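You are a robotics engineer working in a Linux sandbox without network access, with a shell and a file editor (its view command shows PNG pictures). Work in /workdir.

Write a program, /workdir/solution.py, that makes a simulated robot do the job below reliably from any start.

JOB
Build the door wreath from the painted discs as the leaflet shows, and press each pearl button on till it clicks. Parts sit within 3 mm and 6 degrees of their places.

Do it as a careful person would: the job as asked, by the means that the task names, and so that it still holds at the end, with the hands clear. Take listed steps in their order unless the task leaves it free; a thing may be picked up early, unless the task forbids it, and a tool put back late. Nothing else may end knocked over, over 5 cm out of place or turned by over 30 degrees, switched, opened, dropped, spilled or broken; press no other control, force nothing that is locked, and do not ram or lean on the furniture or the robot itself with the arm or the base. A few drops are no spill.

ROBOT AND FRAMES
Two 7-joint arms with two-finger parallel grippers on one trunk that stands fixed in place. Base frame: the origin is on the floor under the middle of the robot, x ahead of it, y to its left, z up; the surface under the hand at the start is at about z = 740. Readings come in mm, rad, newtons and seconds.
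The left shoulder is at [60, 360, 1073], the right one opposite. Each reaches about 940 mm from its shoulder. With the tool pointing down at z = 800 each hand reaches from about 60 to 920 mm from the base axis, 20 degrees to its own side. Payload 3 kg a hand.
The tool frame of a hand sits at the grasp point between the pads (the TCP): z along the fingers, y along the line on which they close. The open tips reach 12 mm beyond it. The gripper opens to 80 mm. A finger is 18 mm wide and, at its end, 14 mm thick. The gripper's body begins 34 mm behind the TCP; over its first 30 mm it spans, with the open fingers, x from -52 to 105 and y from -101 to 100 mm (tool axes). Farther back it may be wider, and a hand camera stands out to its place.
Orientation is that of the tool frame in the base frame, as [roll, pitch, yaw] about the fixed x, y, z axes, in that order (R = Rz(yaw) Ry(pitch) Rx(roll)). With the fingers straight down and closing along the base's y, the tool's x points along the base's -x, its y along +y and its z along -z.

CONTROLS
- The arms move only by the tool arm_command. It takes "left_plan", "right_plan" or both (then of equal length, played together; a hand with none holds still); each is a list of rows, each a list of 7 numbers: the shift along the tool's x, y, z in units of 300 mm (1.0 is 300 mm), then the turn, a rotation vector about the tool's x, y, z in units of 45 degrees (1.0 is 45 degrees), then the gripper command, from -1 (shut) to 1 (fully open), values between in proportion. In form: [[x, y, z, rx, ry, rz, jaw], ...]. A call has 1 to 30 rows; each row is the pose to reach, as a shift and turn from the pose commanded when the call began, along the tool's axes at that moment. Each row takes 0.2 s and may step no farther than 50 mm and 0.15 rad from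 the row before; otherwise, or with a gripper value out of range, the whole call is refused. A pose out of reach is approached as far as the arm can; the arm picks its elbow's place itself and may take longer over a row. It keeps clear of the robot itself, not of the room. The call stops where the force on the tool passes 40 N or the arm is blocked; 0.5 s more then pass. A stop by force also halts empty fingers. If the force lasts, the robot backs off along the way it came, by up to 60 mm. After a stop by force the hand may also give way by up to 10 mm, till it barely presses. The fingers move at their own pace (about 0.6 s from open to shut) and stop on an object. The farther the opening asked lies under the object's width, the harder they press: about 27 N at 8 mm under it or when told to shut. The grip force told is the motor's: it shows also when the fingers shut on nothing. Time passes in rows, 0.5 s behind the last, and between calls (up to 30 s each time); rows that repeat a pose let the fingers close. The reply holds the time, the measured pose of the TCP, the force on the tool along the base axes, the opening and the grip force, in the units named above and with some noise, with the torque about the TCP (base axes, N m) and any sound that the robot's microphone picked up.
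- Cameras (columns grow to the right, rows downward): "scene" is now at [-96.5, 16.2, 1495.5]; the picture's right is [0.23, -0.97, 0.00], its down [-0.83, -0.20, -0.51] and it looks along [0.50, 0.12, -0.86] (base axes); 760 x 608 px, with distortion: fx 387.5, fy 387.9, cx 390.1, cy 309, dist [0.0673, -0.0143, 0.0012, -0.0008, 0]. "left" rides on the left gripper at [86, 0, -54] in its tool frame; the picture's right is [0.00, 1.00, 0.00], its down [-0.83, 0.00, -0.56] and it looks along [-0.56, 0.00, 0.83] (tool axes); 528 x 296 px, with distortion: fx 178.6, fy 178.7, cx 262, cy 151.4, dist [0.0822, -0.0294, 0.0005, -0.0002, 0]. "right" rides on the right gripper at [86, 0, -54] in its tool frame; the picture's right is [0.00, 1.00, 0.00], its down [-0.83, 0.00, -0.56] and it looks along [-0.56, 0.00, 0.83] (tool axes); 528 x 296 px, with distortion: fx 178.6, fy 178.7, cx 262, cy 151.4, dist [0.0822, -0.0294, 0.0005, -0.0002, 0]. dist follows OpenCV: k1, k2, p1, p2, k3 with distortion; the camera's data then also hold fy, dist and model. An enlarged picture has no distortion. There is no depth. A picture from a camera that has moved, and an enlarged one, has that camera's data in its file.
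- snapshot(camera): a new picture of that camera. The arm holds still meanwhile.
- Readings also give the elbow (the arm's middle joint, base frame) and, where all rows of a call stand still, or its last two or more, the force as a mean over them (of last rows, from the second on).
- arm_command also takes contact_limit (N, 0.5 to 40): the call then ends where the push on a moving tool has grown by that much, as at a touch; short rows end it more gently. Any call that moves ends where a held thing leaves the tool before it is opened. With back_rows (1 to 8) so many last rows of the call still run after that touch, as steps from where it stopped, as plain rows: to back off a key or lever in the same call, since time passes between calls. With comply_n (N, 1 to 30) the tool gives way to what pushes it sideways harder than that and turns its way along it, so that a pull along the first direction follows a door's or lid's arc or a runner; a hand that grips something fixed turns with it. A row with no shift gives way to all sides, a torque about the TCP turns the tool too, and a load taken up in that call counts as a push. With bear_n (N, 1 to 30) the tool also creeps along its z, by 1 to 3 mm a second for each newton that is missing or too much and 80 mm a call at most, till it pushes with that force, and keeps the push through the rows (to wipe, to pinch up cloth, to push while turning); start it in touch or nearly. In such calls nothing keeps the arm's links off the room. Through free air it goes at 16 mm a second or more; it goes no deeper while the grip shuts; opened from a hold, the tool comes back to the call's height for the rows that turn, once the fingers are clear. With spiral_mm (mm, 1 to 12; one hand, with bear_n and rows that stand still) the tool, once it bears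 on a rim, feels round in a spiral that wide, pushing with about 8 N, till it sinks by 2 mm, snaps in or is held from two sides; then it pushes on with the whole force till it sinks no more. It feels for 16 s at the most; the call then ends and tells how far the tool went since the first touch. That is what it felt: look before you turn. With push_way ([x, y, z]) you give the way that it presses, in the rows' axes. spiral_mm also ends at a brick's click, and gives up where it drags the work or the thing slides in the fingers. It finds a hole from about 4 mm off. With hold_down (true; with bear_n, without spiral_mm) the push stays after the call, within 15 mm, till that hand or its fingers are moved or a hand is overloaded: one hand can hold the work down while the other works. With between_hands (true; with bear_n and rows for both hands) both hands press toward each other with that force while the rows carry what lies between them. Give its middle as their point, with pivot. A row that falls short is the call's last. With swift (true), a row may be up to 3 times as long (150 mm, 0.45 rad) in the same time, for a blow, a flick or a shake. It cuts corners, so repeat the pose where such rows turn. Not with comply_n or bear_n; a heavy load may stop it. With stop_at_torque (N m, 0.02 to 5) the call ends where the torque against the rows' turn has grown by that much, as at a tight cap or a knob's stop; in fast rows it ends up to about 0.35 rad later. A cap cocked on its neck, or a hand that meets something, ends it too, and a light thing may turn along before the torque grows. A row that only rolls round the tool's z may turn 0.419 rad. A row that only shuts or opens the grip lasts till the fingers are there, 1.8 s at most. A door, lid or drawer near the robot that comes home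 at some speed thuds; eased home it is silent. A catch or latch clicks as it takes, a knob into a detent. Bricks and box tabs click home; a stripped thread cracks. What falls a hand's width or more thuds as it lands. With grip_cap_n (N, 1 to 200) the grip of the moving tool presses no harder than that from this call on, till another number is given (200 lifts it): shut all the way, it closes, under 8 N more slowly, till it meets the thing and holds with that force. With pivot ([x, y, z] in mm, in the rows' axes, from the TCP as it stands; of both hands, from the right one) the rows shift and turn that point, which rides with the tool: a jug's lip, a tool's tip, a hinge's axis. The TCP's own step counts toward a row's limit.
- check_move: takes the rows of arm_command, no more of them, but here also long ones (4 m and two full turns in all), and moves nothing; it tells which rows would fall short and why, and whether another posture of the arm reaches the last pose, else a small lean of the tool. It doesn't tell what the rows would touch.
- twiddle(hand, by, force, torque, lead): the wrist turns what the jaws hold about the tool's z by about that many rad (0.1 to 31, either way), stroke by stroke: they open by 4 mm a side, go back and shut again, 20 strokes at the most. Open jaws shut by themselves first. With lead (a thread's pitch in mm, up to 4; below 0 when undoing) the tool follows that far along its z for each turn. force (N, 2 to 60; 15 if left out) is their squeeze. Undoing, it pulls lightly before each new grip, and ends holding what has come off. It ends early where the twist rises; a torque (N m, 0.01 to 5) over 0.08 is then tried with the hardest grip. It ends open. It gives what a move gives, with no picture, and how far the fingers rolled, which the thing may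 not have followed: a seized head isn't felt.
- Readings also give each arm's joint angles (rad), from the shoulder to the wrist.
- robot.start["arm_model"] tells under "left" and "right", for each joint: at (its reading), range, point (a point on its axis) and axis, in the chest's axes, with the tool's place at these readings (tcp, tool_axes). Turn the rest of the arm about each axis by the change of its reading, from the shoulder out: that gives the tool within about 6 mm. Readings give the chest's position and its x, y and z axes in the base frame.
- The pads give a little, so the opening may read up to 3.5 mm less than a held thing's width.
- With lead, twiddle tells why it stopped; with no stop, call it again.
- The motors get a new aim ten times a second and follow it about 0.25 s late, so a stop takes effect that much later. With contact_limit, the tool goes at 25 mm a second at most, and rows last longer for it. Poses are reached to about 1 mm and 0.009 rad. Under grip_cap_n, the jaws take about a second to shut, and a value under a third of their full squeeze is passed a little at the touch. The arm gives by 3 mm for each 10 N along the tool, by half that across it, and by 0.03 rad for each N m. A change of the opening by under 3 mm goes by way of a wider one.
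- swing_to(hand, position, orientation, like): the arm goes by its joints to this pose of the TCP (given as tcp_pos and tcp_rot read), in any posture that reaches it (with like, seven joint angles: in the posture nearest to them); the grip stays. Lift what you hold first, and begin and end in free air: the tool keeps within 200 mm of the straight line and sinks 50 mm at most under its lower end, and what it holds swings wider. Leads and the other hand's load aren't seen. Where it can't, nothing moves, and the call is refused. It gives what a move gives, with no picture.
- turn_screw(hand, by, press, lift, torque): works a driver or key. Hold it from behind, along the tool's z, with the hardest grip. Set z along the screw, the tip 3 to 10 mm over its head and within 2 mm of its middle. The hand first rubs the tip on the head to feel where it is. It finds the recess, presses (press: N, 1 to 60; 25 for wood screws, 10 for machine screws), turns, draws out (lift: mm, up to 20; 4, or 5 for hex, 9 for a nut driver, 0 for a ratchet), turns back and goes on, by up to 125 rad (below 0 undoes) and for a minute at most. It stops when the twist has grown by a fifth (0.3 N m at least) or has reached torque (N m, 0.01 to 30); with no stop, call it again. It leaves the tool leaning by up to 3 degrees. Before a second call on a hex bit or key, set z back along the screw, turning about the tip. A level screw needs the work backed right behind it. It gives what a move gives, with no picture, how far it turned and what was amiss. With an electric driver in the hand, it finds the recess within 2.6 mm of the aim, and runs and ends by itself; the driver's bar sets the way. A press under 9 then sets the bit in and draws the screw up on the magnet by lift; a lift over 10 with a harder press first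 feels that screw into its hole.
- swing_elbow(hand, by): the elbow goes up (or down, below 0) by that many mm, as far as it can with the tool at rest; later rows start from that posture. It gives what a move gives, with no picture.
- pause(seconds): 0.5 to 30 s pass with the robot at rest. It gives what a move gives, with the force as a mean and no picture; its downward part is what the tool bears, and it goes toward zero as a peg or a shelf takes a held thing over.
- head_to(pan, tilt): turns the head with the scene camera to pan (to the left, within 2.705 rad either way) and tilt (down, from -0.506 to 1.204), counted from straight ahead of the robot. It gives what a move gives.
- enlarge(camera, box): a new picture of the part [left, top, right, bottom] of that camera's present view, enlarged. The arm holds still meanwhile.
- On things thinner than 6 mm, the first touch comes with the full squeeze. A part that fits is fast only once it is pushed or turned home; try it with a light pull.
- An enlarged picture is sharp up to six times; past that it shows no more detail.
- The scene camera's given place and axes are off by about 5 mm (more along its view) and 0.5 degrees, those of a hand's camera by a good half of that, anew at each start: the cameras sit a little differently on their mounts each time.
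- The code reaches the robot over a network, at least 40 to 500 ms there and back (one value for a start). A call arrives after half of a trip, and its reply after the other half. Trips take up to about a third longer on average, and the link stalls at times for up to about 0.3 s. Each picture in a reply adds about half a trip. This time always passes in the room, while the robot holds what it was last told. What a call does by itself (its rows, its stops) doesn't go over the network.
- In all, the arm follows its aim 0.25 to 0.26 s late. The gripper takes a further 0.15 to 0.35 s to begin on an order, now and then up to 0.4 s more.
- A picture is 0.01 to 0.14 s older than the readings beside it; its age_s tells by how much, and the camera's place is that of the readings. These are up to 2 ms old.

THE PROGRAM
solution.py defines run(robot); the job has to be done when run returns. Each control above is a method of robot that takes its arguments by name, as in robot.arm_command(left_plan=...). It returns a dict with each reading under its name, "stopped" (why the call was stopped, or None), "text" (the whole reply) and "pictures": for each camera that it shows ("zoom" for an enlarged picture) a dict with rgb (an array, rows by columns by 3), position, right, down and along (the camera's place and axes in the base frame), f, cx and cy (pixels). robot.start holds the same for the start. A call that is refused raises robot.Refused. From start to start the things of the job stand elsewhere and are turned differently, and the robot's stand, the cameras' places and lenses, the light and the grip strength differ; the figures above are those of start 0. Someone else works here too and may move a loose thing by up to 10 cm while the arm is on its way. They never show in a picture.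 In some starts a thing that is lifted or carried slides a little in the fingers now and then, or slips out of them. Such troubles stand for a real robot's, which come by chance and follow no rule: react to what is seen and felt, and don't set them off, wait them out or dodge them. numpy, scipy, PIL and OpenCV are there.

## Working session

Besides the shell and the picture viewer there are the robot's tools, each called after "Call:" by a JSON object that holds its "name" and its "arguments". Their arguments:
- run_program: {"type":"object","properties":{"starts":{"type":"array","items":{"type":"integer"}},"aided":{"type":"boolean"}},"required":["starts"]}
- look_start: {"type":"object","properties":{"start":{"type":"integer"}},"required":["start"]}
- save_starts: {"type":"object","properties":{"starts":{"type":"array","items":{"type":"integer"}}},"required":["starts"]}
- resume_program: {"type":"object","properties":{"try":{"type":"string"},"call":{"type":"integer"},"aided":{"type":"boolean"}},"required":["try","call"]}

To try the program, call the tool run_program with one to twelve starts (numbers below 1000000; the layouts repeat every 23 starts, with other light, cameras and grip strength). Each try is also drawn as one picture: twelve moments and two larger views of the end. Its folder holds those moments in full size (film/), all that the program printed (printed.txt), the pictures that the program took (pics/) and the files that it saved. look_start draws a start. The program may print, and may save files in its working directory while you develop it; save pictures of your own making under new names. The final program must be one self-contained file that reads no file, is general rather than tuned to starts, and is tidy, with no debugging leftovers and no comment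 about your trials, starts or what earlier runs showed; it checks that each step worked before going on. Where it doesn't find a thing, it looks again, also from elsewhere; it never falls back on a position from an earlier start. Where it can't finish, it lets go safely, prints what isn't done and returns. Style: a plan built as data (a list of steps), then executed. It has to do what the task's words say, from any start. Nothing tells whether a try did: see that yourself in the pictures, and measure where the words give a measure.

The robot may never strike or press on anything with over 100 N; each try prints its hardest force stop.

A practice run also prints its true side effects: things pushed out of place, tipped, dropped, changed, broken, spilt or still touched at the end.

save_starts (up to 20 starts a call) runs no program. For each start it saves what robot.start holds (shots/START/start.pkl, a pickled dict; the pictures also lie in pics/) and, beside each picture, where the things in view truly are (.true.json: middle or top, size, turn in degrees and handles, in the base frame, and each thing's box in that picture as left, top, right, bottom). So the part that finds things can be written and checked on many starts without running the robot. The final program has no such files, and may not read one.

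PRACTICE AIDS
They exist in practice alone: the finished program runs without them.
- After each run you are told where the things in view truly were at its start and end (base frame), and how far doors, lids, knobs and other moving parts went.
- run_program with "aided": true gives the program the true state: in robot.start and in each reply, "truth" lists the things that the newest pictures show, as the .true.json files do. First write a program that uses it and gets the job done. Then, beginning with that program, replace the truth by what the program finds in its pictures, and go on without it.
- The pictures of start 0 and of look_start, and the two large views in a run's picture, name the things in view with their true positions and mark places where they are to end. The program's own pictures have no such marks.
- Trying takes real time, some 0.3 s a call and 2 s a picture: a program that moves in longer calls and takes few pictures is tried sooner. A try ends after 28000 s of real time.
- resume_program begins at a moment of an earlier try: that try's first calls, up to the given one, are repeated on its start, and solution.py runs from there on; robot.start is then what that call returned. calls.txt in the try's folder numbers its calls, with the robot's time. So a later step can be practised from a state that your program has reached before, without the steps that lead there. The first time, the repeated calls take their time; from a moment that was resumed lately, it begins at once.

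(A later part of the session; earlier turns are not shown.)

```bash
cd /workdir && cat src/c_vision.py src/d_world.py
```

```text
# ----------------------------------------------------------------------------------- vision

FIXED, FREE = 0.01, 30.0
ON_TABLE = (FREE, FREE, FIXED, FIXED, FIXED, FREE)  # slack along and about x, y and z
LEVEL, LOOSE = (FREE, FREE, 1.0, FIXED, FIXED, FREE), (FREE, FREE, 1.0, 15, 15, FREE)


def gradients(image):
    smooth = cv2.GaussianBlur(image, (0, 0), 0.9)
    return [cv2.Sobel(smooth, cv2.CV_32F, *order, scale=1 / 8) for order in ((1, 0), (0, 1))]


def edge_strength(gx, gy, normals):
    """How much more the colour changes along the normals than across them."""
    nx, ny = normals[..., :1], normals[..., 1:]
    return np.maximum(norm(gx * nx + gy * ny, axis=-1) - 0.7 * norm(gy * nx - gx * ny, axis=-1), 0)


def sample(image, pixels):
    return cv2.remap(image, pixels.astype(np.float32), None, cv2.INTER_LINEAR,
                     borderMode=cv2.BORDER_REPLICATE)


def camera_pose(picture):
    """The camera's pose as the robot gives it: x to the right, y down and z along the view."""
    left, _, right = np.linalg.svd(np.column_stack([picture[key] for key in ("right", "down", "along")]))
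    pose = shift(picture["position"])
    pose[:3, :3] = left @ right
    return pose


class View:
    """An enlarged picture, and the camera that took it."""

    def __init__(self, picture, source):
        self.rgb = picture["rgb"].astype(np.float32)
        self.focal, self.centre = picture["f"], np.array([picture["cx"], picture["cy"]])
        self.size = np.array(self.rgb.shape[1::-1])
        self.given = camera_pose(picture)
        self.source, self.tool, self.opening = source, source.pose, source.opening
        self.gradients = gradients(self.rgb)
        self.edge_maps = {}

    @property
    def camera(self):
        return self.given @ self.source.mount

    @property
    def eye(self):
        return spot(self.camera)

    def local(self, points):
        camera = self.camera
        return (points - spot(camera)) @ camera[:3, :3]

    def project(self, points):
        local = self.local(points)
        return local[..., :2] / np.maximum(local[..., 2:], 1) * self.focal + self.centre

    def pixel_size(self, points):
        return self.local(points)[..., 2] / self.focal

    def shows(self, points):
        """Which points are in the picture and not behind a finger."""
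        pixels = self.project(points)
        shown = ((pixels > 2) & (pixels < self.size - 3)).all(-1)
        if self.tool is not None:
            eye = placed(inv(self.tool), self.eye[None])[0]
            rays = (points - self.eye) @ self.tool[:3, :3] + 1e-9
            for box, side in product(FINGER_BOXES, (1, -1)):
                corners = (box + Y * self.opening / 2) * [1, side, 1]
                a, b = (corners[0] - eye) / rays, (corners[1] - eye) / rays
                enter, leave = np.minimum(a, b).max(-1), np.maximum(a, b).min(-1)
                shown &= (enter > leave) | (enter > 1)
        return shown

    def colours(self, points):
        return sample(self.rgb, self.project(points)[None])[0]

    def nearest_edges(self, points, normals, reach):
        """For each point, the distance along its normal to the best edge in reach, and its weight."""
        size = self.pixel_size(points)
        pixels = max(reach / size.mean(), 1.6)
        steps = np.linspace(-pixels, pixels, 2 * int(min(pixels * 1.4 + 1, 30)) + 1)
        probes = self.project(points)[:, None] + steps[:, None] * normals[:, None]
        strength = edge_strength(*[sample(g, probes) for g in self.gradients], normals[:, None])
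        before, here, after = strength[:, :-2], strength[:, 1:-1], strength[:, 2:]
        peaks = here * ((here >= before) & (here > after))
        best = np.arange(len(points)), (peaks * np.exp(-(steps[1:-1] / pixels) ** 2)).argmax(1)
        bend = np.minimum(before[best] - 2 * here[best] + after[best], -1e-6)
        nudge = np.clip((before[best] - after[best]) / bend / 2, -1, 1) * (steps[1] - steps[0])
        return (steps[1:-1][best[1]] + nudge) * size, peaks[best] / (peaks[best] + 2.5)

    def edge_map(self, zoom):
        """Closeness to an edge of each of eight directions, in the picture shrunk by the zoom."""
        if zoom not in self.edge_maps:
            gx, gy = gradients(cv2.resize(self.rgb, None, fx=zoom, fy=zoom, interpolation=cv2.INTER_AREA))
            maps = []
            for normal in polar(1, np.arange(8) * 22.5)[:, :2].astype(np.float32):
                strength = edge_strength(gx, gy, normal)
                strength = np.maximum(strength - cv2.GaussianBlur(strength, (0, 0), 2.5), 0)
                closeness = cv2.dilate(strength / (strength + 3), np.ones((3, 3)))
                maps.append(cv2.GaussianBlur(closeness, (0, 0), 0.8))
            self.edge_maps[zoom] = np.array(maps)
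        return self.edge_maps[zoom]

    def match(self, shape, pose, offsets, zoom):
        """How well the shape's edges fall on the picture's, for each offset from the pose."""
        points, normals = shape.edges(self, pose)
        stride = len(points) // 80 + 1
        points, normals = points[::stride], normals[::stride]
        maps = self.edge_map(zoom)
        pixels = ((self.project(points + offsets[:, None]) + 0.5) * zoom).astype(int)
        columns, rows = np.clip(pixels, 0, np.array(maps.shape[:0:-1]) - 1).transpose(2, 0, 1)
        directions = np.round(heading(normals) / 22.5).astype(int) % 8
        return maps[directions, rows, columns].sum(1) / (len(points) + 4)


def agreement(shape, pose, views, tolerance=0.3):
    """The share, from 0 to 1, of the shape's edges that the views bear out."""
    total, count = 0.0, 4
    for view in views:
        points, normals = shape.edges(view, pose)
        if len(points):
            slack = max(tolerance, 0.8 * view.pixel_size(points).mean())
            gaps, weights = view.nearest_edges(points, normals, 2.5 * slack)
            total, count = total + weights @ np.exp(-0.5 * (gaps / slack) ** 2), count + len(points)
    return total / count


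def refine(shape, pose, views, reaches, slack, axes=np.eye(3), calibrate=None):
    """The pose moved until the shape's edges lie on those of the views.

    Slack is how far the pose may be off along and about the axes. With calibrate, that camera's
    mount is adjusted too.
    """
    scale = np.array([1, 1, 1, *np.radians([1, 1, 1])] * 2)
    stiffness = np.diag(1 / np.r_[slack, [5, 5, 5, 0.6, 0.6, 0.6]] ** 2)
    middle = shape.solids[0].mean(0) if len(shape.solids) == 1 else np.zeros(3)
    moved = np.zeros(12)
    for reach in reaches:
        pivot = placed(pose, middle[None])[0]
        rows = [np.zeros((0, 14))]
        for view in views:
            points, normals = shape.edges(view, pose)
            if len(points):
                local = view.local(points)
                pull = np.c_[normals, -dot(normals, local[:, :2]) / local[:, 2]]
                outer = pull @ view.camera[:3, :3].T
                mount = -np.c_[pull, np.cross(local, pull)] * (calibrate is not None)
                rows.append(np.c_[outer @ axes, np.cross(points - pivot, outer) @ axes, mount,
                                  np.transpose(view.nearest_edges(points, normals, reach))])
        rows = np.vstack(rows)
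        jacobian, gaps, step = rows[:, :12] * scale, rows[:, 12], np.zeros(12)
        for _ in range(5):
            weights = 4 * rows[:, 13] / (1 + ((gaps - jacobian @ step) * 2.5 / reach) ** 2) ** 2
            weighted = jacobian.T * weights
            step = np.linalg.solve(weighted @ jacobian + stiffness, weighted @ gaps - stiffness @ moved)
        moved += step
        pose = shift(pivot + axes @ step[:3]) @ turn(axes @ step[3:6], 1) @ shift(-pivot) @ pose
        if calibrate:
            calibrate.mount = calibrate.mount @ shift(step[6:9]) @ turn(step[9:], 1)
    return pose


def locate(shape, views, guesses, radius, step, slack, axes=np.eye(3), keep=4):
    """The best-fitting pose and its agreement, searched round the guesses along two of the axes."""
    marks = np.arange(-(radius // step), radius // step + 1) * step
    offsets = grid(marks, marks) @ axes.T
    zooms = [min(1, round(2 * view.pixel_size(spot(guesses[0])) / step, 2)) for view in views]
    scores = np.array([sum(view.match(shape, guess, offsets, zoom) for view, zoom in zip(views, zooms))
                       for guess in guesses])
    reaches = [max(step * factor, 0.6) for factor in (2.5, 2, 1.5, 1, 0.7, 0.5)]
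    poses = [refine(shape, shift(offsets[scores[k].argmax()]) @ guesses[k], views, reaches, slack, axes)
             for k in np.argsort(-scores.max(1))[:keep]]
    fits = [agreement(shape, pose, views, 0.3 * step) for pose in poses]
    return poses[np.argmax(fits)], max(fits)


class Camera:
    """A camera that may sit a little off its given place; the mount is that difference."""
    pose = opening = None  # of the gripper that it rides on

    def __init__(self, robot, name):
        picture = robot.start["pictures"][name]
        self.robot, self.name = robot, name
        self.frame = np.array(picture["rgb"].shape[1::-1])
        self.focal, self.centre = picture["f"], np.array([picture["cx"], picture["cy"]])
        self.distortion = picture["dist"][:2]
        self.placement = camera_pose(picture)
        self.mount = np.eye(4)
        self.cast = np.zeros(2)

    def enlarge(self, corner, size):
        box = np.round(np.r_[corner, corner + size]).astype(int).tolist()
        return View(self.robot.enlarge(camera=self.name, box=box)["pictures"]["zoom"], self)

    def photograph(self, point, span):
        """An enlarged picture that covers the span round the point."""
        local = placed(inv(self.placement @ self.mount), point[None])[0]
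        ray = local[:2] / local[2]
        bulge = 1 + np.dot(self.distortion, min(ray @ ray, 2) ** np.array([1, 2]))
        share = np.clip(self.focal * span * norm(local) / local[2] ** 2 / self.frame[1], 1 / 6, 1)
        size = self.frame * share
        return self.enlarge(np.clip(self.centre + self.focal * bulge * ray - size / 2, 0, self.frame - size), size)


class Head(Camera):
    """The scene camera."""

    def __init__(self, robot):
        super().__init__(robot, "scene")

    def face(self, point):
        """Turn toward the point and take a whole picture."""
        sight = point - spot(self.placement)
        dip = np.arctan2(-sight[2], norm(sight[:2]))
        self.robot.head_to(pan=float(np.radians(heading(sight))), tilt=float(np.clip(dip, 0, 1.2)))
        view = self.enlarge(np.zeros(2), self.frame)
        self.placement = view.given
        return view


# ------------------------------------------------------------------------------------ world


def prism(centre, top, half=(0, 0), radius=0.0, yaw=0.0, slope=(0, 0)):
    """An obstacle: a rounded rectangle, raised from below to a top that may slope."""
    return np.array([*centre[:2], top, *half, radius, yaw, *slope], float)


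def block(pose, centre, top, half=(0, 0), radius=0.0, slope=(0, 0)):
    """A prism given in the frame of an upright pose."""
    x, y, z = placed(pose, np.array([[*centre[:2], top]], float))[0]
    return prism((x, y), z, half, radius, heading(pose[:3, 0]), slope)


def prism_gaps(solid, points):
    """How far points lie beside a prism, and how far above it."""
    x, y, top, half_x, half_y, radius, yaw, slope_x, slope_y = solid
    cos, sin = polar(1, yaw)[:2]
    dx, dy = points[..., 0] - x, points[..., 1] - y
    u, v = dx * cos + dy * sin, dy * cos - dx * sin
    out_u, out_v = abs(u) - half_x, abs(v) - half_y
    beside = (np.hypot(np.maximum(out_u, 0), np.maximum(out_v, 0))
              + np.minimum(np.maximum(out_u, out_v), 0) - radius)
    above = (points[..., 2] - top - slope_x * u - slope_y * v) / norm([1, slope_x, slope_y])
    return beside, above


def distance(solids, points, limit):
    """The distance from each point to the nearest prism, up to the limit; negative inside one."""
    points, shape = points.reshape(-1, 3), points.shape[:-1]
    nearest = np.full(len(points), float(limit))
    low, high = points.min(0, initial=np.inf), points.max(0, initial=-np.inf)
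    for solid in solids:
        extent = norm(solid[3:5]) + solid[5]
        ceiling = solid[2] + extent * norm(solid[7:]) + limit
        if low[2] > ceiling or norm(solid[:2] - np.clip(solid[:2], low[:2], high[:2])) > extent + limit:
            continue
        near = np.flatnonzero((points[:, 2] < ceiling) & (abs(points[:, 1] - solid[1]) < extent + limit))
        beside, above = prism_gaps(solid, points[near])
        gaps = np.hypot(np.maximum(beside, 0), np.maximum(above, 0)) + np.minimum(np.maximum(beside, above), 0)
        nearest[near] = np.minimum(nearest[near], gaps)
    return nearest.reshape(shape)


@dataclass(eq=False)
class Part:
    kind: Kind
    pose: np.ndarray
    fit: float = 0.0
    measured: bool = False  # from close by

    @property
    def middle(self):
        return spot(self.pose) + self.pose[:3, 2] * self.kind.height / 2

    def prisms(self):
        kind, axis = self.kind, self.pose[:3, 2]
        lean, level = norm(axis[:2]), abs(axis[2])
        top = self.middle[2] + level * kind.height / 2 + lean * kind.radius
        solids = [prism(self.middle, top, (lean * kind.height / 2, (1 - level) * kind.radius),
                        level * kind.radius, heading(axis))]
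        if kind.span:
            slope = -axis[:2] * np.sign(axis[2]) / max(level, 0.3)
            solids.append(prism(spot(self.pose), self.pose[2, 3] + kind.deck, radius=kind.span, slope=slope))
        return solids


class Wreath:
    """The ring and the parts stacked on its pegs."""

    def __init__(self, pose):
        self.pose = pose
        self.stacks = {peg: [] for peg in PEGS}

    def level(self, peg, layers=None):
        """The height of the face that bears the next part, or the part after so many layers."""
        base = POST_SHOULDER if peg.square else RING_TOP
        return base + sum(kind.height for kind in self.stacks[peg][:layers])

    def seat(self, peg, layers=None):
        return self.pose @ shift(peg.offset + Z * self.level(peg, layers))

    def tip(self, peg):
        return placed(self.pose, (peg.offset + Z * peg.top)[None])[0]

    def mounted(self):
        """Each mounted part's kind and its offset from the ring's origin."""
        return [(kind, peg.offset + Z * self.level(peg, layer))
                for peg, stack in self.stacks.items() for layer, kind in enumerate(stack)]

    def covers(self):
        covers = [(*peg.offset[:2], 4, 0, peg.top) for peg in PEGS]
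        covers += [(*peg.offset[:2], 7, 0, POST_SHOULDER) for peg in POSTS]
        for kind, (x, y, z) in self.mounted():
            covers += [(x, y, kind.radius, z, z + kind.height - 3 * kind.clicks),
                       (x, y, kind.span, z, z + 1)]
        return np.array(covers)

    def peg_shape(self, peg):
        return Shape(0.6, peg.solids(self.level(peg)), covers=self.covers())

    def shape(self):
        solids = [solid for peg in PEGS for solid in peg.solids(min(self.level(peg), peg.top - 2))]
        lines = [circle(RING_INNER, RING_TOP), circle(7, RING_TOP, HANGER),
                 circle(18, RING_TOP, HANGER, -105, 105),
                 *[circle(RING_OUTER, RING_TOP, (0, 0), *arc) for arc in ((8, 176), (184, 296), (304, 352))],
                 *[circle(14, RING_TOP, post.offset[:2], post.bearing - 120, post.bearing + 120) for post in POSTS]]
        for kind, offset in self.mounted():
            solids += [solid + offset for solid in kind.shape.solids]
            lines += [line + offset for line in kind.shape.upper]
        return Shape(4, solids, lines, covers=self.covers())

    def prisms(self):
        width = (RING_OUTER - RING_INNER) / 2
        solids = [block(self.pose, centre, RING_TOP, radius=width + 0.5)
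                  for centre in polar(RING_INNER + width, np.arange(0, 360, 10))]
        solids.append(block(self.pose, HANGER, RING_TOP, radius=18))
        solids += [block(self.pose, post.offset, RING_TOP, radius=14) for post in POSTS]
        solids += [block(self.pose, peg.offset, peg.top, radius=7 if peg.square else 4.5) for peg in PEGS]
        return solids + [solid for kind, offset in self.mounted()
                         for solid in Part(kind, self.pose @ shift(offset)).prisms()]


class World:
    """What is known about the bench and the things on it."""

    def __init__(self):
        self.table = self.leaflet = None
        self.boards = []
        self.wreath = Wreath(None)
        self.parts = []
        self.doubt = 20.0  # how far the fixtures may be from where they were seen

    def loose(self, kind):
        return [part for part in self.parts if part.kind is kind]

    def missing(self, kind):
        """How many parts of the kind are neither mounted nor known to lie somewhere."""
        return kind.count - len(self.loose(kind)) - sum(stack.count(kind) for stack in self.wreath.stacks.values())

    def on_table(self, points, margin=0.0):
        x, y, _ = placed(inv(self.table), points).T
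        return (x > TABLE_FRONT + margin) & (abs(y) < TABLE_HALF - margin)

    def floors(self):
        """The flat things on which a part can stand."""
        return [block(self.table, (0, 0), 0, (3000, 3000)),
                *[block(board, (0, 0), BOARD_TOP, BOARD_HALF) for board in self.boards]]

    def pins(self):
        return [block(board, (x, side * y), BOARD_TOP + 8, radius=4)
                for board, side in zip(self.boards, (1, -1)) for x, y in BOARD_PINS]

    def surroundings(self):
        """The wall, the things on the next bench, the leaflet and the robot's shoulders."""
        depth = LEAFLET_TOP / LEAFLET_SLOPE / 2
        return [block(self.table, (0, TABLE_HALF + 305), 2000, (2000, 300), self.doubt),
                block(self.table, (300, -TABLE_HALF - 350), 100, (350, 300)),
                block(self.table, (400, -TABLE_HALF - 600), 300, (350, 300)),
                block(self.leaflet, (depth, 0), LEAFLET_TOP / 2 + 2 * self.doubt, (depth, LEAFLET_HALF),
                      self.doubt, (LEAFLET_SLOPE, 0)),
                block(self.leaflet, (2 * depth + 20, 0), LEAFLET_TOP + self.doubt, (25, LEAFLET_HALF), self.doubt),
                prism((60, 360), 1150, radius=100), prism((60, -360), 1150, radius=100)]

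    def things(self, but=None):
        """The wreath and the loose parts, but for one."""
        return self.wreath.prisms() + [solid for part in self.parts if part is not but for solid in part.prisms()]

    def obstacles(self, but=None):
        return self.surroundings() + self.pins() + self.things(but)

    def solids(self, but=None):
        return self.floors() + self.obstacles(but)

    def surfaces(self, but=None):
        """The solids on which a part can rest, highest first."""
        return sorted(self.floors() + [solid for solid in self.things(but) if solid[5] > 20], key=lambda solid: -solid[2])

    def levels(self, point, but=None):
        """The heights of the surfaces on which a part near the point may rest."""
        levels = []
        for solid in self.surfaces(but):
            beside = prism_gaps(solid, point)[0]
            if beside < 20 and not any(abs(solid[2] - level) < 2 for level in levels):
                levels.append(solid[2])
            if beside < -25:
                break
        return levels

    def bears(self, part, level, but=None):
        """Whether the part could lie flat at the level: on a surface there, and clear of the higher ones."""
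        girth = 0.7 * part.kind.span or min(part.kind.radius, part.kind.height / 2) - 4
        for solid in self.surfaces(but):
            if prism_gaps(solid, part.middle)[0] < (girth if solid[2] > level + 2 else 3):
                return abs(solid[2] - level) <= 2
        return False

    def hidden(self, point, eye, solids):
        """Whether one of the solids covers the point, as seen from the eye."""
        heights = TABLE_HEIGHT + np.r_[BOARD_TOP + 0.7, np.arange(13, 76, 3), np.arange(80, 270, 10)]
        line = point + np.outer((heights - point[2]) / (eye - point)[2], eye - point)
        return distance(solids, line[heights < eye[2]], 5).min() < 0.5
```

```bash
cd /workdir && cat src/e_hands.py
```

```text
# ------------------------------------------------------------------------------------ hands

CAMERA = np.array([86.0, 0, -54])
FINGERTIP = 12.3
FINGER_BOXES = np.array([[(-10, -0.7, -11), (10, 15, 12)], [(-12, 6, -40), (12, 27, -9)]])
FINGER_BALLS = np.array([*product((-8, 0, 8), (1, 7, 13), [FINGERTIP - 1], [1]),
                         *product((-7, 7), (2, 12), (4, -5), [2.5]), (0, 13, -16, 10), (0, 17, -28, 11)])
BODY_BALLS = np.array([*product((-17, 17), np.linspace(-93, 93, 15), [-44.5], [12]),
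                       *product([0], np.linspace(-84, 84, 11), [-54.5], [22]),
                       *product([0], np.linspace(-72, 72, 5), [-88], [36]),
                       *product([-48], (-13, 0, 13), (-50, -66, -82), [7]),
                       (91, 0, -68, 23), (60, 0, -84, 12), (0, 62, -135, 40), (0, -78, -120, 22),
                       *product([0], [0], (-135, -175, -215, -255), [50])])
UPPER_ARM, FOREARM, WRIST_OFFSET, TOOL_LENGTH = 326.6, 392.8, 88.0, 207.0
RESTS = np.array([(330, 130, 20), (360, 65, 20), (380, 0, 20)])  # ahead of, outside and over the shoulder
SAFE_HEIGHT = TABLE_HEIGHT + 95  # the hands cross the table no lower than this


def hand_balls(opening):
    """Balls (x, y, z, radius) in the tool frame that together cover the gripper."""
    finger = FINGER_BALLS + [0, opening / 2, 0, 0]
    return np.vstack([finger, finger * [1, -1, 1, 1], BODY_BALLS])


def lowest_point(tools, opening):
    balls = hand_balls(opening)
    return (placed(tools, balls[:, :3])[..., 2] - balls[:, 3]).min(-1)


class Arm:
    """The joints of one arm."""

    def __init__(self, start, name):
        model = start["arm_model"][name]
        self.zero, self.ranges = np.array(model["at"]), np.array(model["range"])
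        self.points, self.axes = np.add(model["point"], start["chest position"]), unit(np.array(model["axis"]))
        self.tool = shift(np.add(model["tcp"], start["chest position"]))
        self.tool[:3, :3] = np.transpose(model["tool_axes"])

    def chain(self, joints):
        """The tool pose, and the Jacobian in metres and radians."""
        links = shift(self.points) @ turn(self.axes, np.degrees(joints - self.zero)) @ shift(-self.points)
        links = np.array(list(accumulate(links, np.matmul)))
        points, axes = placed(links, self.points[:, None])[:, 0], dot(links[:, :3, :3], self.axes[:, None])
        tool = links[-1] @ self.tool
        return tool, np.c_[np.cross(axes, spot(tool) - points) / 1000, axes].T

    def toward(self, joints, goal, shares=(0.35, 0.5, 1)):
        """The joints after the least motion that takes the tool to a pose nearby, as the robot moves."""
        for share in shares:
            tool, jacobian = self.chain(joints)
            error = np.r_[(spot(goal) - spot(tool)) / 1000, rotation_vector(goal @ inv(tool))]
            joints = joints + share * jacobian.T @ np.linalg.solve(jacobian @ jacobian.T + 1e-5 * np.eye(6), error)
        return joints

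    def eased(self, joints):
        """The joints a step nearer to elbow up, wrist unrolled and off the limits; the tool stays."""
        tool, jacobian = self.chain(joints)
        idle = np.linalg.svd(jacobian)[2][-1]
        rolls = np.array([0, 0, 1.5, 0, 1, 0, 0])
        excess = joints - np.clip(joints, *(self.ranges + [0.2, -0.2]).T)
        slope, bend = idle @ (rolls * joints + 20 * excess), idle ** 2 @ (rolls + 20 * (excess != 0))
        return self.toward(joints - idle * np.clip(slope / (bend + 0.1), -0.25, 0.25), tool, [1])

    def can_follow(self, joints, poses):
        """Whether the arm gets through the poses within its limits and without flipping its wrist."""
        least, most = min(self.leeway(joints) - 0.02, 0.03), max(abs(joints[4]) + 0.1, 1.4)
        for pose in poses:
            joints = self.eased(self.toward(joints, pose))
            if self.leeway(joints) < least or abs(joints[4]) > most:
                return False
        return True

    def leeway(self, joints):
        """How far the joints are from the nearest limit."""
        return min((joints - self.ranges[:, 0]).min(), (self.ranges[:, 1] - joints).min())


class Hand(Camera):
    """One arm with its gripper and camera."""

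    def __init__(self, robot, name, world):
        super().__init__(robot, name)
        self.world = world
        self.arm = Arm(robot.start, name)
        self.shoulder, self.twist_range = self.arm.points[0], np.degrees(self.arm.ranges[6])
        self.lens = inv(self.tool_pose(robot.start)) @ self.placement
        self.read(robot.start)
        self.jaw = self.opening  # the opening that is asked for
        self.held = None  # the part in the fingers, with its pose in the tool frame
        self.mishaps = []  # tool poses at which something went wrong

    def tool_pose(self, reply):
        pose = shift(reply[self.name + "_tcp_pos"])
        pose[:3, :3] = Rotation.from_euler("xyz", reply[self.name + "_tcp_rot"]).as_matrix()
        return pose

    def read(self, reply):
        self.pose = self.tool_pose(reply)
        self.placement = self.pose @ self.lens
        self.opening = reply[self.name + "_gripper_width"]
        self.joints = np.array(reply[self.name + "_joint angles"])
        return reply

    def posture(self, tools):
        """With the elbow up: the wrists, elbows and last joint angles, and how far within reach."""
        fingers = tools[..., :3, 2]
        bend = spot(tools) - TOOL_LENGTH * fingers
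        forearm = away = unit((bend - self.shoulder) * [1, 1, 0])
        for _ in range(4):
            outward = forearm + 0.6 * away
            outward = unit(outward - dot(outward, fingers)[..., None] * fingers)
            wrist = bend - WRIST_OFFSET * outward
            reach = norm(wrist - self.shoulder, axis=-1, keepdims=True)
            ahead = (wrist - self.shoulder) / reach
            side = unit(np.cross(Z, ahead))
            run = np.minimum((reach ** 2 + UPPER_ARM ** 2 - FOREARM ** 2) / (2 * reach), UPPER_ARM)
            elbow = self.shoulder + run * ahead + np.sqrt(abs(UPPER_ARM ** 2 - run ** 2)) * np.cross(ahead, side)
            forearm = unit(wrist - elbow)
            forearm = unit(forearm + 0.215 * np.cross(side, forearm))
        middle = self.twist_range.mean()
        twist = np.degrees(np.arctan2(-dot(outward, tools[..., :3, 1]), -dot(outward, tools[..., :3, 0])))
        twist = (twist - middle + 180) % 360 - 180 + middle
        sideways = unit(np.cross(fingers, away))
        flexion = dot(forearm, np.cross(sideways, fingers)) - 0.3 * abs(dot(forearm, sideways))
        spare = np.min([(708 - reach[..., 0]) / 40, (reach[..., 0] - 240) / 60, (flexion + 0.05) / 0.4,
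                        (np.ptp(self.twist_range) / 2 - 8 - abs(twist - middle)) / 20], axis=0)
        return wrist, elbow, twist, spare

    def reaches(self, tools):
        return self.posture(tools)[3] > 0

    def clearance(self, tools, solids, opening=None, loaded=False):
        """How far hand and arm stay from the solids at each tool pose, up to 15 mm."""
        balls = [hand_balls(self.opening if opening is None else opening)]
        if loaded and self.held:
            kind = self.held.kind
            rim = placed(self.held.pose, polar(kind.span, np.arange(0, 360, 15)))
            balls += [np.c_[rim, np.full(len(rim), 4)], [[*self.held.middle, np.hypot(kind.radius, kind.height / 2)]]]
        balls = np.vstack(balls)
        wrist, elbow = self.posture(tools)[:2]
        arm = np.stack([wrist + (elbow - wrist) * share for share in (0, 0.25, 0.5, 0.75, 1)], -2)
        gaps = distance(solids, np.concatenate([placed(tools, balls[:, :3]), arm], -2), 95)
        return np.minimum((gaps - np.r_[balls[:, 3], [80] * 5]).min(-1), 15)

    def coordinates(self, tools):
        """Tool poses as position, yaw and lean; the yaw keeps within the wrist's range."""
        fingers = tools[..., :3, 2]
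        lean = unit(np.cross(-Z, fingers)) * angle_between(-Z, fingers)[..., None]
        yaw = heading(-(turn(lean, -1) @ tools)[..., :3, 0])
        expected = heading(spot(tools) - self.shoulder) + self.posture(tools)[2]
        yaw = yaw + 360 * np.round((expected - yaw) / 360)
        return np.concatenate([spot(tools), yaw[..., None], lean[..., :2]], -1)

    def effort(self, tools, start=None):
        """Roughly the seconds that it takes to get to each pose, and more for an awkward one."""
        change = self.coordinates(tools) - self.coordinates(self.pose if start is None else start)
        cost = np.maximum(norm(change[..., :3], axis=-1) / 200, norm(change[..., 3:], axis=-1) / 37)
        for mishap in self.mishaps:
            near = norm(spot(tools) - spot(mishap), axis=-1) < 40
            cost += near * np.maximum(60 - np.degrees(norm(rotation_vector(inv(mishap) @ tools), axis=-1)), 0) / 6
        return cost + 2 * np.maximum(1 - self.posture(tools)[3], 0)

    @staticmethod
    def interpolate(keys, step, degrees=7.5):
        """Tool poses along straight legs between coordinates, without the first."""
        rows = []
        for start, end in zip(keys, keys[1:]):
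            count = int(np.ceil(max(norm((end - start)[:3]) / step, norm((end - start)[3:]) / degrees)))
            rows += list(np.linspace(start, end, count + 1)[1:])
        rows = np.array(rows or keys[-1:])
        return shift(rows[:, :3]) @ turn(rows[:, 4:] @ np.eye(2, 3), 1) @ fingers_down(rows[:, 3])

    def route(self, goal, detours=True):
        """Poses that lead to the goal: up, across as low as is safe, and down. None if there are none."""
        start, end = self.coordinates(self.pose), self.coordinates(goal)
        solids, hubs = self.world.solids(), [None]
        if detours:
            places = placed(self.world.table, grid((-120, 0, 100), np.arange(-450, 451, 100)))
            lengths = norm((places - start[:3])[:, :2], axis=1) + norm((places - end[:3])[:, :2], axis=1)
            roomy = [self.shoulder + polar(470, heading(key[:3] - self.shoulder)) for key in (end, start)]
            hubs += [end, start, *roomy, *places[np.argsort(lengths)[:10]]]
        lowest = max(min(start[2], end[2]), SAFE_HEIGHT)
        heights = [lowest] + [h for h in TABLE_HEIGHT + np.array([120, 160, 230, 330]) if h > lowest + 5]
        options = [(hub, height) for hub in hubs for height in heights]
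        ranks = [rank * 25 + height for rank in range(len(hubs)) for height in heights]
        for hub, height in (options[k] for k in np.argsort(ranks, kind="stable")):
            up, over = start.copy(), end.copy()
            up[2], over[2] = max(up[2], height), max(over[2], height)
            across = [up, over]
            if hub is not None:
                across[1:1] = [np.r_[hub[:2], max(up[2], over[2]), key[3], 0, 0] for key in (up, over)]
            path = np.concatenate([self.interpolate([up], 1), self.interpolate(across, 12, 5)])
            spare = self.posture(path)[3]
            if spare.min() < min(0, spare[0] - 0.1):
                continue
            gaps = self.clearance(path, solids, loaded=True)
            if gaps.min() > min(12, gaps[0] - 0.5, gaps[-1] - 0.5) and (gaps[5:-5] > 5).all():
                path = self.interpolate([start, *across, end], 30 if self.held else 45)
                if self.arm.can_follow(self.joints, path):
                    return path
        return None

    def follow(self, poses, **options):
        """Move through the poses, 0.2 s each; the reply of the last call."""
        for first in range(0, len(poses), 20):
            steps = inv(self.pose) @ poses[first:first + 20]
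            rows = np.c_[spot(steps) / 300, rotation_vector(steps) / (np.pi / 4),
                         np.full(len(steps), np.clip(self.jaw / 40 - 1, -1, 1))]
            reply = self.read(self.robot.arm_command(**{self.name + "_plan": rows.tolist()}, **options))
            if reply["stopped"]:
                break
        return reply

    def glide(self, goal, step=30, **options):
        """Move straight to a pose nearby."""
        return self.follow(self.interpolate([self.coordinates(self.pose), self.coordinates(goal)], step), **options)

    def travel(self, goals):
        """Go round the obstacles to the first of the goals that has a way to it."""
        for detours, goal in product((False, True), goals):
            path = self.route(goal, detours)
            if path is not None:
                return self.traverse(path)
        raise Setback(f"the {self.name} hand found no way")

    def traverse(self, path):
        """Follow a route, halting high up to mend the posture where the arm would drift out of it."""
        arm, goal = self.arm, path[-1]
        while len(path):
            drifting = planned = self.joints
            for count, pose in enumerate(path, 1):
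                drifting, planned = arm.toward(drifting, pose), arm.eased(arm.toward(planned, pose))
                drift = norm(drifting - planned)
                strays = drift > 1 or (drift > 0.15 and arm.leeway(drifting) < min(0.12, arm.leeway(planned)))
                if strays and pose[2, 3] > SAFE_HEIGHT - 1:
                    break
            stopped = self.follow(path[:count])["stopped"]
            if stopped or norm(spot(self.pose) - spot(pose)) > 12:
                self.mishaps.append(goal)
                raise Setback(f"the {self.name} hand did not arrive: {stopped or 'the arm fell short'}")
            if strays and pose[2, 3] > SAFE_HEIGHT - 1:
                self.swing(planned)
            path = path[count:]

    def swing(self, joints):
        """Change to another posture with the same tool pose, in steps so that the tool hardly sags."""
        position, angles = spot(self.pose), Rotation.from_matrix(self.pose[:3, :3]).as_euler("xyz")
        for like in np.linspace(self.joints, joints, int(norm(joints - self.joints) / 0.65) + 2)[1:]:
            self.read(self.robot.swing_to(hand=self.name, position=position.tolist(),
                                          orientation=angles.tolist(), like=like.tolist()))

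    def settle(self, goal):
        """Move straight to a pose nearby, and trim off what is left."""
        for _ in range(4):
            if self.glide(goal)["stopped"]:
                raise Setback(f"the {self.name} hand was stopped")
            if norm(spot(self.pose) - spot(goal)) < 0.3:
                break

    def touch(self, goal, newtons):
        """Move slowly toward a pose until something resists; how far is left to go, and the reply."""
        way = unit(spot(goal) - spot(self.pose))
        reply = self.glide(goal, step=3, contact_limit=newtons)
        return dot(spot(goal) - spot(self.pose), way), reply

    def set_jaw(self, opening):
        self.jaw = opening
        self.follow(np.array([self.pose]))

    def rise(self, height, step=10):
        if self.glide(shift(Z * height) @ self.pose, step)["stopped"]:
            raise Setback(f"the {self.name} hand was stopped on its way up")

    def release(self, height=35):
        """Open just enough to let go, and draw the fingers up."""
        self.held = None
        self.set_jaw(min(self.opening + 11, 80))
        self.rise(height)

    def withdraw(self):
        """Go up and back to before the shoulder, while nothing is known of the bench."""
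        start, end = self.coordinates(self.pose), self.coordinates(shift(self.shoulder + RESTS[-1]) @ fingers_down())
        self.follow(self.interpolate([start, np.r_[start[:2], max(start[2], end[2]), start[3:]], end], 45))

    def park(self):
        """Go to rest, high and out of the other hand's way."""
        rests = shift(self.shoulder + RESTS * [1, np.sign(self.shoulder[1]), 1]) @ fingers_down()
        rests = rests[self.clearance(rests, self.world.solids()) > 10]
        if not (norm(spot(rests[:1]) - spot(self.pose), axis=1) < 10).any():
            self.travel(rests)

    def vantages(self, point, distance_wanted, slant, aim=(34, 0), unlike=(), but=None):
        """Tool poses from which the camera sees the point, best first.

        Slant is the wanted angle of the line of sight from the vertical; aim is that line's angle
        from the fingers and to the side. Lines near those in unlike are avoided.
        """
        yaw = self.coordinates(self.pose)[3]
        yaws, pitches, ranges = np.array(list(product(
            yaw + np.arange(0, 360, 15), (-20, -10, 0, 10, 20, 30), (1, 1.3, 1.7)))).T
        tools = fingers_down(yaws, pitches)
        sights = placed(tools, spot(turn(Y, -aim[0]) @ turn(X, aim[1]) @ shift(Z))[None])[:, 0]
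        eyes = point - sights * (ranges * distance_wanted)[:, None]
        tools = shift(eyes) @ tools @ shift(-CAMERA)
        spare = self.posture(tools)[3]
        cost = self.effort(tools) + abs(angle_between(sights, -Z) - slant) / 8 + 8 * (ranges - 1)
        for eye in unlike:
            cost += np.maximum(45 - angle_between(eye - point, -sights), 0) / 5
        order = [k for k in np.argsort(cost) if spare[k] > 0 and tools[k, 2, 3] > TABLE_HEIGHT + 65]
        if not order:
            return tools[:0]
        tools, eyes, cost = tools[order], eyes[order], cost[order]
        lines = point + (eyes - point)[:, None] * np.geomspace(0.1, 0.9, 14)[:, None]
        cost += np.maximum(10 - distance(self.world.obstacles(but), lines, 10).min(1), 0) / 2
        order = np.argsort(cost)
        return tools[order][self.clearance(tools[order], self.world.solids(), loaded=True) > 10]

    def look(self, point, span, distance_wanted=140, slant=35, **options):
        """Move the camera to where it sees the point well, and take a picture."""
        self.travel(self.vantages(point, distance_wanted, slant, **options)[:12])
        return self.photograph(point, span)

    def calibrate(self, part):
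        """Find how the camera really sits on the hand, from looks at a disc from all sides."""
        shape, slack = part.kind.shape, (FREE, FREE, FREE, 5, 5, FREE)
        views, seen, pose = [], [], part.pose
        for distance_wanted, slant, aim in ((220, 5, (30, 0)), (140, 35, (34, 0)), (150, 52, (34, 0)),
                                            (190, 35, (10, 28)), (190, 35, (10, -28)), (140, 25, (34, 0))):
            views.append(self.look(spot(pose), 140 if views else 210, distance_wanted, slant, aim=aim,
                                   unlike=[view.eye for view in views], but=part))
            found, fit = locate(shape, views[-1:], [pose], 16 if seen else 40, 2, slack)
            if fit < 0.5:
                raise Setback(f"the {self.name} camera lost sight of the {part.kind.name}")
            seen.append(spot(found))
            pose = found if len(seen) == 1 else pose
        system = np.vstack([np.c_[np.eye(3), -view.camera[:3, :3]] for view in views] + [np.eye(3, 6, 3) / 5])
        solution = np.linalg.lstsq(system, np.r_[np.ravel(seen), 0, 0, 0], rcond=None)[0]
        self.mount = self.mount @ shift(solution[3:])
        pose = shift(solution[:3] - spot(pose)) @ pose
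        pose = refine(shape, pose, views, (3, 3, 2, 2, 1.5, 1, 1, 0.7), slack, calibrate=self)
        if min(agreement(shape, pose, [view], 0.4) for view in views) < 0.5:
            self.mount = np.eye(4)
            raise Setback(f"the {self.name} camera's looks at the {part.kind.name} disagree")
        part.pose = pose
```

```bash
cd /workdir && cat src/f_finding.py src/g_survey.py
```

```text
# ---------------------------------------------------------------------------------- finding


def flat_leans(kind):
    """The leans and their bearings in which a part can rest on a flat surface."""
    if kind.span:
        return [(0, 0)]
    lying = [(90, bearing) for bearing in range(0, 180 if kind.reversible else 360, 12)]
    return [(0, 0)] + lying + ([] if kind.reversible else [(180, 0)])


def propped_leans(kind):
    """The leans and their bearings in which a part may be propped up by something."""
    if kind.span:
        return list(product([14 if kind.keyed else 7], range(0, 360, 60)))
    return list(product((20, 40, 65) if kind.reversible else (20, 40, 65, 115, 140), range(0, 360, 30)))


def resting_poses(kind, leans, point, eye, level):
    """The poses of a part that is seen from the eye at the point and rests on a surface at the level."""
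    leans, bearings, yaws = np.array([(*lean, yaw) for lean in leans
                                      for yaw in (range(0, 360, 12) if kind.keyed else [0])]).T
    turns = turn(polar(1, bearings + 90), leans) @ turn(Z, yaws) @ shift(-Z * kind.height / 2)
    sight = (eye - point) / (eye - point)[2]
    return shift(point + np.outer(level - kind.lowest(turns) - point[2], sight)) @ turns


def hues(rgb):
    """Redness and blueness: the logarithms of red and of blue over green."""
    return np.log((rgb[..., 0] + 8) / (rgb[..., 1] + 8)), np.log((rgb[..., 2] + 8) / (rgb[..., 1] + 8))


PETAL_HUES = {RED: (0.9, -0.14), PINK: (0.31, 0.12), VIOLET: (0.22, 0.38),
              WHITE: (-0.01, -0.04), BLUE: (-0.33, 0.21), YELLOW: (0.1, -0.62)}


def petal_misfit(kind, hue):
    """How far a hue is from that of a disc's petals, which may look paler or stronger."""
    wanted = np.array(PETAL_HUES[kind])
    return norm(hue - wanted * np.clip(hue @ wanted / (wanted @ wanted), 0.7, 1.3))


def coloured(kind, red, blue):
    """Whether hues suit the paint of a small part."""
    return {SHORT: (red > 0.12) & (red < 0.55) & (blue < -0.08) & (blue > -0.5),
            TALL: (red < -0.18) & (blue < -0.12),
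            PEARL: (abs(red) < 0.2) & (blue > -0.35) & (blue < 0.12),
            BOW: (red > 0.55) & (blue > -0.2) & (blue < 0.25),
            BUTTERFLY: (red > 0.25) & (blue < -0.55)}[kind]


class Overhead:
    """A view redrawn as seen from straight above, on a grid of cells just over the table."""

    def __init__(self, view, centre, half, cell, slant=55):
        self.cell = cell
        xs, ys = (np.arange(-h, h, cell) + c for c, h in zip(centre, half))
        self.points = np.stack(np.broadcast_arrays(xs[:, None], ys, TABLE_HEIGHT + 13), -1)
        self.rgb = sample(cv2.GaussianBlur(view.rgb, (0, 0), 0.6), view.project(self.points))
        self.seen = view.shows(self.points) & (angle_between(view.eye - self.points, Z) < slant)
        self.red, self.blue = hues(self.rgb)
        grey = self.seen & (abs(self.red) < 0.2) & (abs(self.blue) < 0.2) & (self.rgb[..., 1] > 70)
        if grey.any():
            view.source.cast = np.array([np.median(self.red[grey]) + 0.03, np.median(self.blue[grey])])
        self.red, self.blue = self.red - view.source.cast[0], self.blue - view.source.cast[1]
        self.light = np.log(self.rgb.max(-1) + 8)

    def mean(self, image, inner, outer):
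        """The image's mean over a ring round each cell."""
        marks = np.arange(-(outer // self.cell), outer // self.cell + 1) * self.cell
        radii = np.hypot(marks[:, None], marks)
        ring = ((radii >= inner) & (radii <= outer)).astype(np.float32)
        return cv2.filter2D(image.astype(np.float32), -1, ring / ring.sum())

    def peaks(self, response, least, apart):
        """The strongest places of a response, with their strengths."""
        response = np.where(self.seen, response, 0).astype(np.float32)
        found = []
        while response.max() > least and len(found) < 12:
            cell = np.unravel_index(response.argmax(), response.shape)
            found.append((self.points[cell], response[cell]))
            cv2.circle(response, (int(cell[1]), int(cell[0])), int(apart / self.cell), 0, -1)
        return found

    def rings(self):
        green = coloured(TALL, self.red, self.blue) & self.seen
        return self.peaks(self.mean(green, RING_INNER + 5, RING_OUTER - 5) - self.mean(green, 0, RING_INNER - 15)
                          - self.mean(green, RING_OUTER + 10, RING_OUTER + 25), 0.3, 200)

    def discs(self):
        """Places that have a disc's black rim round them."""
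        rim = self.mean(self.light, 53, 59)
        return self.peaks(np.minimum(self.mean(self.light, 20, 45), self.mean(self.light, 63, 70)) - rim, 0.3, 70)

    def blobs(self, kind):
        """Places with a patch of the kind's colour and size."""
        if kind is PEARL:
            pale = np.log(self.rgb[..., 2] + 8)
            soft, step = self.mean(pale, 0, 3), 13 / self.cell
            around = [np.roll(soft, np.round(offset[:2]).astype(int), (0, 1))
                      for offset in polar(step, np.arange(0, 360, 30))]
            rise = self.mean(pale, 0, 5) - np.sort(around, axis=0)[-3]
            return self.peaks(rise * (self.mean(coloured(kind, self.red, self.blue), 0, 5) > 0.6), 0.04, 15)
        paint = coloured(kind, self.red, self.blue) & self.seen
        if kind.span:
            return self.peaks(self.mean(paint, 0, 38) - self.mean(paint, 48, 56), 0.06, 70)
        if kind is SHORT:
            paint &= self.light < self.mean(self.light, 16, 35) - 0.15
        return self.peaks(self.mean(paint, 0, 11) - 0.7 * self.mean(paint, 22, 28), 0.3, 20)


GOOD_FIT, POOR_FIT = 0.55, 0.42
TILES = grid([70], (400, 0, -400))  # of the scene camera's pictures, on the table
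STATIONS = grid((-90, 170), (450, 150, -150, -450))  # where the hands look for hidden parts


class Surveyor:
    """Finds the things on the bench and keeps the world up to date."""

    def __init__(self, robot, world):
        self.world = world
        self.head = Head(robot)
        self.hands = [Hand(robot, name, world) for name in ("left", "right")]
        self.calibrated = False
        self.mirages = []  # places where a close look showed no part

    def use(self, hand):
        """The hand, with the other one out of its way."""
        for other in self.hands:
            if other is not hand:
                other.park()
        return hand

    def nearest_hand(self, point):
        return min(self.hands, key=lambda hand: norm(hand.shoulder - point))

    def survey(self):
        """Find the fixtures and the loose parts afresh."""
        if self.world.table is None:
            self.find_bench()
        if not self.calibrated:
            self.calibrate()
        known = [part.middle for part in self.world.parts]
        self.scan_from_above(KINDS)
        lost = [point for point in known if all(norm(part.middle - point) > 15 for part in self.world.parts)]
        for station in [*lost[:3], *placed(self.world.table, STATIONS)]:
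            if not any(self.world.missing(kind) for kind in KINDS):
                return
            hand = self.use(self.nearest_hand(station))
            goals = hand.vantages(station, 300, 15, aim=(22, 0))[:12]
            if len(goals):
                hand.travel(goals)
                self.scan(hand.photograph(station, 400), station, KINDS)
        self.mirages.clear()

    def find_bench(self):
        """Look about for the ring, and take the table and the leaflet from there."""
        for hand in self.hands:
            hand.withdraw()
        for target in polar(550, np.array([15, -30, 60, -75]), TABLE_HEIGHT):
            if self.find_ring(self.head.face(target), target):
                world = self.world
                self.place_table(self.head.face(spot(world.wreath.pose)), shift(spot(world.wreath.pose)))
                world.leaflet = world.table @ shift(X * LEAFLET_AHEAD)
                return
        raise Setback("the ring is not to be seen")

    def find_ring(self, view, centre):
        """Whether the ring is found, wherever it lies in the view."""
        wreath = self.world.wreath
        overhead = Overhead(view, centre, (450, 750), 4, 75)
        places = [point for point, _ in overhead.rings()[:3]]
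        if wreath.pose is not None:
            places.insert(0, spot(wreath.pose))
        for place in places:
            near = view.source.photograph(place, 520)
            guesses = shift((*place[:2], TABLE_HEIGHT)) @ turn(Z, np.arange(0, 360, 4))
            pose, fit = locate(wreath.shape(), [near], guesses, 120 if wreath.mounted() else 32, 4, ON_TABLE)
            if fit > GOOD_FIT:
                wreath.pose = pose
                return True
        return False

    @staticmethod
    def fixture(shape, views, guess, radius, least):
        pose, fit = locate(shape, views, guess @ turn(Z, np.arange(-12, 13, 2)), radius, 4, ON_TABLE)
        if fit < least:
            raise Setback("the bench does not look as expected")
        return pose

    def place_table(self, view, guess):
        self.world.table = self.fixture(TABLE, [view], guess, 130, POOR_FIT)

    def scan_from_above(self, kinds):
        """Find the fixtures, and parts of the kinds, with the scene camera."""
        world, head = self.world, self.head
        self.use(None)
        whole = head.enlarge(np.zeros(2), head.frame)
        self.place_table(whole, world.table)
        world.leaflet = self.fixture(LEAFLET, [whole], world.table @ shift(X * LEAFLET_AHEAD), 130, 0.25)
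        if not self.find_ring(whole, spot(world.table)):
            raise Setback("the ring is not to be seen")
        centres = placed(world.table, TILES)
        tiles = [head.photograph(centre, 600) for centre in centres]
        world.boards = [self.fixture(BOARD, [tile], world.table @ shift(place), 110, 0.25)
                        for tile, place in zip(tiles[::2], BOARD_PLACES)]
        world.parts = []
        for tile, centre in zip(tiles, centres):
            self.scan(tile, centre, kinds)
        return tiles

    def calibrate(self):
        """Calibrate each hand's camera on a disc, and the scene camera on both of these discs."""
        self.head.mount = np.eye(4)
        tiles = self.scan_from_above(DISCS)
        discs = []
        for hand in self.hands:
            handy = hand.shoulder * [0, 0.6, 0] + 520 * X + TABLE_HEIGHT * Z
            choices = [part for part in self.world.parts if part not in discs]
            if not choices:
                raise Setback("too few discs are to be seen")
            discs.append(min(choices, key=lambda part: norm(part.middle - handy) + 300 * self.doubted(part.middle)))
            try:
                self.use(hand).calibrate(discs[-1])
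            except Setback:
                self.mirages.append(discs[-1].middle)
                raise
        both = Shape(2.5, upper=[placed(part.pose, line) for part in discs for line in part.kind.shape.upper])
        offset, _ = locate(both, tiles, [np.eye(4)], 36, 2, ON_TABLE)
        self.head.mount = shift(-spot(offset) @ self.head.placement[:3, :3])
        refine(both, np.eye(4), tiles, (5, 4, 3, 2, 1, 1), [FIXED] * 6, calibrate=self.head)
        if min(agreement(part.kind.shape, part.pose, tiles, 1) for part in discs) < GOOD_FIT:
            raise Setback("the cameras disagree about the discs")
        self.calibrated, self.world.doubt, self.mirages = True, 3.0, []

    def doubted(self, point):
        return sum(norm((point - mirage)[:2]) < 15 for mirage in self.mirages)

    def scan(self, view, centre, kinds):
        """Add the parts of the kinds that the view hints at and an enlarged picture bears out."""
        world, overhead = self.world, Overhead(view, centre, (300, 300), 1.5, 55 if view.tool is not None else 70)
        wanted = [kind for kind in DISCS if kind in kinds and world.missing(kind)]
        if wanted:
            found = list(self.sightings(view, overhead.discs(), wanted[0]))
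            misfits = [[petal_misfit(kind, self.petal_hue(part, near)) for kind in wanted] for part, near in found]
            for row, column in zip(*linear_sum_assignment(np.reshape(misfits, (-1, len(wanted))))):
                if misfits[row][column] < 0.2:
                    world.parts.append(Part(wanted[column], found[row][0].pose, found[row][0].fit))
        for kind in (BOW, BUTTERFLY, TALL, SHORT, PEARL):
            if kind in kinds and (world.loose(kind) or world.missing(kind)):
                for part, _ in self.sightings(view, overhead.blobs(kind), kind):
                    world.parts.append(part)
                    if world.missing(kind) < 0:
                        world.parts.remove(min(world.loose(kind), key=lambda other: other.fit))

    def sightings(self, view, hints, kind):
        """The new parts of the kind at the hinted places, each with its enlarged picture."""
        world = self.world
        for point, _ in hints:
            known = world.surroundings() + world.things()
            if not world.on_table(point[None])[0] or world.hidden(point, view.eye, known):
                continue
            near = view.source.photograph(point, 2.4 * kind.extent + 30)
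            part = self.examine(kind, [near], point, 8 + kind.span / 4)
            if part.fit > POOR_FIT and not (self.calibrated and self.doubted(part.middle)):
                yield part, near

    @staticmethod
    def petal_hue(part, view):
        """The hue of a disc's petals, from the sectors that show their dark rim."""
        petals, rim = (np.array([view.colours(placed(part.pose, circle(radius, 1))) for radius in radii])
                       for radii in (range(22, 46, 3), (56, 57, 58)))
        contrast = petals.max(-1).mean(0) / (rim.max(-1).mean(0) + 8)
        shown = contrast >= min(1.4, np.median(contrast[contrast >= np.median(contrast)]))
        return np.median(hues(petals[:, shown].reshape(-1, 3)), axis=1) - view.source.cast

    def examine(self, kind, views, point, radius, but=None):
        """The part of the kind that best explains the views near the point."""
        world, eye, step = self.world, views[-1].eye, 2 if kind.span else 1
        levels, options = world.levels(point, but), []
        for level in levels:
            guesses = resting_poses(kind, flat_leans(kind), point, eye, level)
            pose, fit = locate(kind.shape, views, guesses, radius, step, LEVEL)
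            drop = kind.lowest(pose) - level
            pose = refine(kind.shape, shift(-Z * drop) @ pose, views, (2.5, 1.5, 1, 0.7), ON_TABLE)
            odd = abs(drop) > 2.5 or not world.bears(Part(kind, pose), level, but)
            options.append((fit - 0.12 * odd, Part(kind, pose, fit)))
        guesses = np.concatenate([resting_poses(kind, propped_leans(kind), point, eye, level) for level in levels])
        pose, fit = locate(kind.shape, views, guesses, radius, step, LOOSE, keep=5)
        options.append((fit - 0.07, Part(kind, pose, fit)))
        part = max(options, key=lambda option: option[0])[1]
        if kind.reversible and tilt(part.pose) > 90:
            part.pose = part.pose @ shift(Z * kind.height) @ turn(X, 180)
        return part

    def measure(self, hand, part):
        """Look at a part from close by, until two looks agree on how it lies."""
        kind, views, eyes = part.kind, [], []
        for _ in range(4):
            view = hand.look(part.middle, 2.2 * kind.extent + 35, unlike=eyes, but=part)
            eyes.append(view.eye)
            found = self.examine(kind, views[-1:] + [view], part.middle, 14, but=part)
            if kind in DISCS and min(DISCS, key=lambda disc: petal_misfit(disc, self.petal_hue(found, view))) is not kind:
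                found.fit = 0
            if found.fit > POOR_FIT:
                as_before = max(tilt(found.pose), tilt(part.pose)) < 1 and norm(found.middle - part.middle) < 3
                part.pose, part.fit = found.pose, found.fit
                if found.fit > GOOD_FIT and (views or as_before):
                    part.measured = True
                    return
                views.append(view)
            elif views:
                views.clear()
            elif len(eyes) > 1:
                break
        self.world.parts.remove(part)
        self.mirages.append(part.middle)
        raise Setback(f"the {kind.name} is not where it was seen")

    @staticmethod
    def confirm(hand, part):
        """Check, from just over a part, that it is still there, and trim its place."""
        view = hand.photograph(part.middle, 2.2 * part.kind.extent + 20)
        slack = (FREE, FREE, FIXED, FIXED, FIXED, FREE if part.kind.keyed else FIXED)
        pose, fit = locate(part.kind.shape, [view], [part.pose], 4, 1, slack)
        if fit < POOR_FIT:
            raise Setback(f"the {part.kind.name} has moved")
        part.pose = pose

    @staticmethod
    def check_grip(hand):
        """See how the held part really sits between the fingers."""
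        part, kind = hand.held, hand.held.kind
        view = hand.photograph(placed(hand.pose, part.middle[None])[0], 1.3 * kind.extent + 30)
        swings = shift(part.middle) @ turn(Y, np.array([0, -10, 10, -20, 20, -35, 35])) @ shift(-part.middle)
        slack = (1.0, 1.0, 0.3, 0.5, FREE if kind.keyed else 0.5, 5)
        pose, fit = locate(kind.shape, [view], hand.pose @ swings @ part.pose, 8, 1, slack, hand.pose[:3, [0, 2, 1]])
        if fit < POOR_FIT:
            raise Setback(f"the {kind.name} sits badly in the fingers")
        found = Part(kind, inv(hand.pose) @ pose)
        turned_by = np.degrees(norm(rotation_vector(inv(part.pose) @ found.pose)))
        if kind.span or norm(found.middle - part.middle) > 1.5 or turned_by > 6:
            part.pose = found.pose

    def check_peg(self, hand, peg):
        """Measure the peg with the camera of the hand that is about to use it."""
        wreath = self.world.wreath
        view = hand.photograph((wreath.tip(peg) + spot(wreath.seat(peg))) / 2, 60)
        slack = (FREE, FREE, FIXED, FIXED, FIXED, FIXED)
        pose, fit = locate(wreath.peg_shape(peg), [view], [wreath.pose], 5, 0.7, slack)
        if fit < POOR_FIT:
            raise Setback("the peg is not where it was seen")
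        wreath.pose = pose

    def check_seat(self, hand, kind, peg):
        """Whether a part of the kind sits on the peg's seat; from elsewhere too, if in doubt."""
        seat, eyes = self.world.wreath.seat(peg), []
        span = 2.2 * kind.extent + 35
        view = hand.photograph(spot(seat), span)
        for _ in range(3):
            slack = (0.5, 0.5, FREE, 1, 1, FREE if kind.keyed else FIXED)
            pose, fit = locate(kind.shape, [view], shift(np.outer((0, 2, 4, 7, 11), Z)) @ seat, 1, 1, slack)
            turned_by = np.degrees(norm(rotation_vector(inv(seat) @ pose)))
            if fit > POOR_FIT and norm(spot(pose) - spot(seat)) < 2.5 and turned_by < 5:
                return True
            eyes.append(view.eye)
            view = hand.look(spot(seat) + Z * kind.height, span, unlike=eyes)
        return False

    def track_wreath(self, hand):
        """Follow small shifts and turns of the wreath, in a wide picture from where the hand is."""
        wreath = self.world.wreath
        view = hand.photograph(spot(wreath.pose), 400)
        wreath.pose = refine(wreath.shape(), wreath.pose, [view], (4, 3, 2, 1.5, 1), (2, 2, FIXED, FIXED, FIXED, 1))
```

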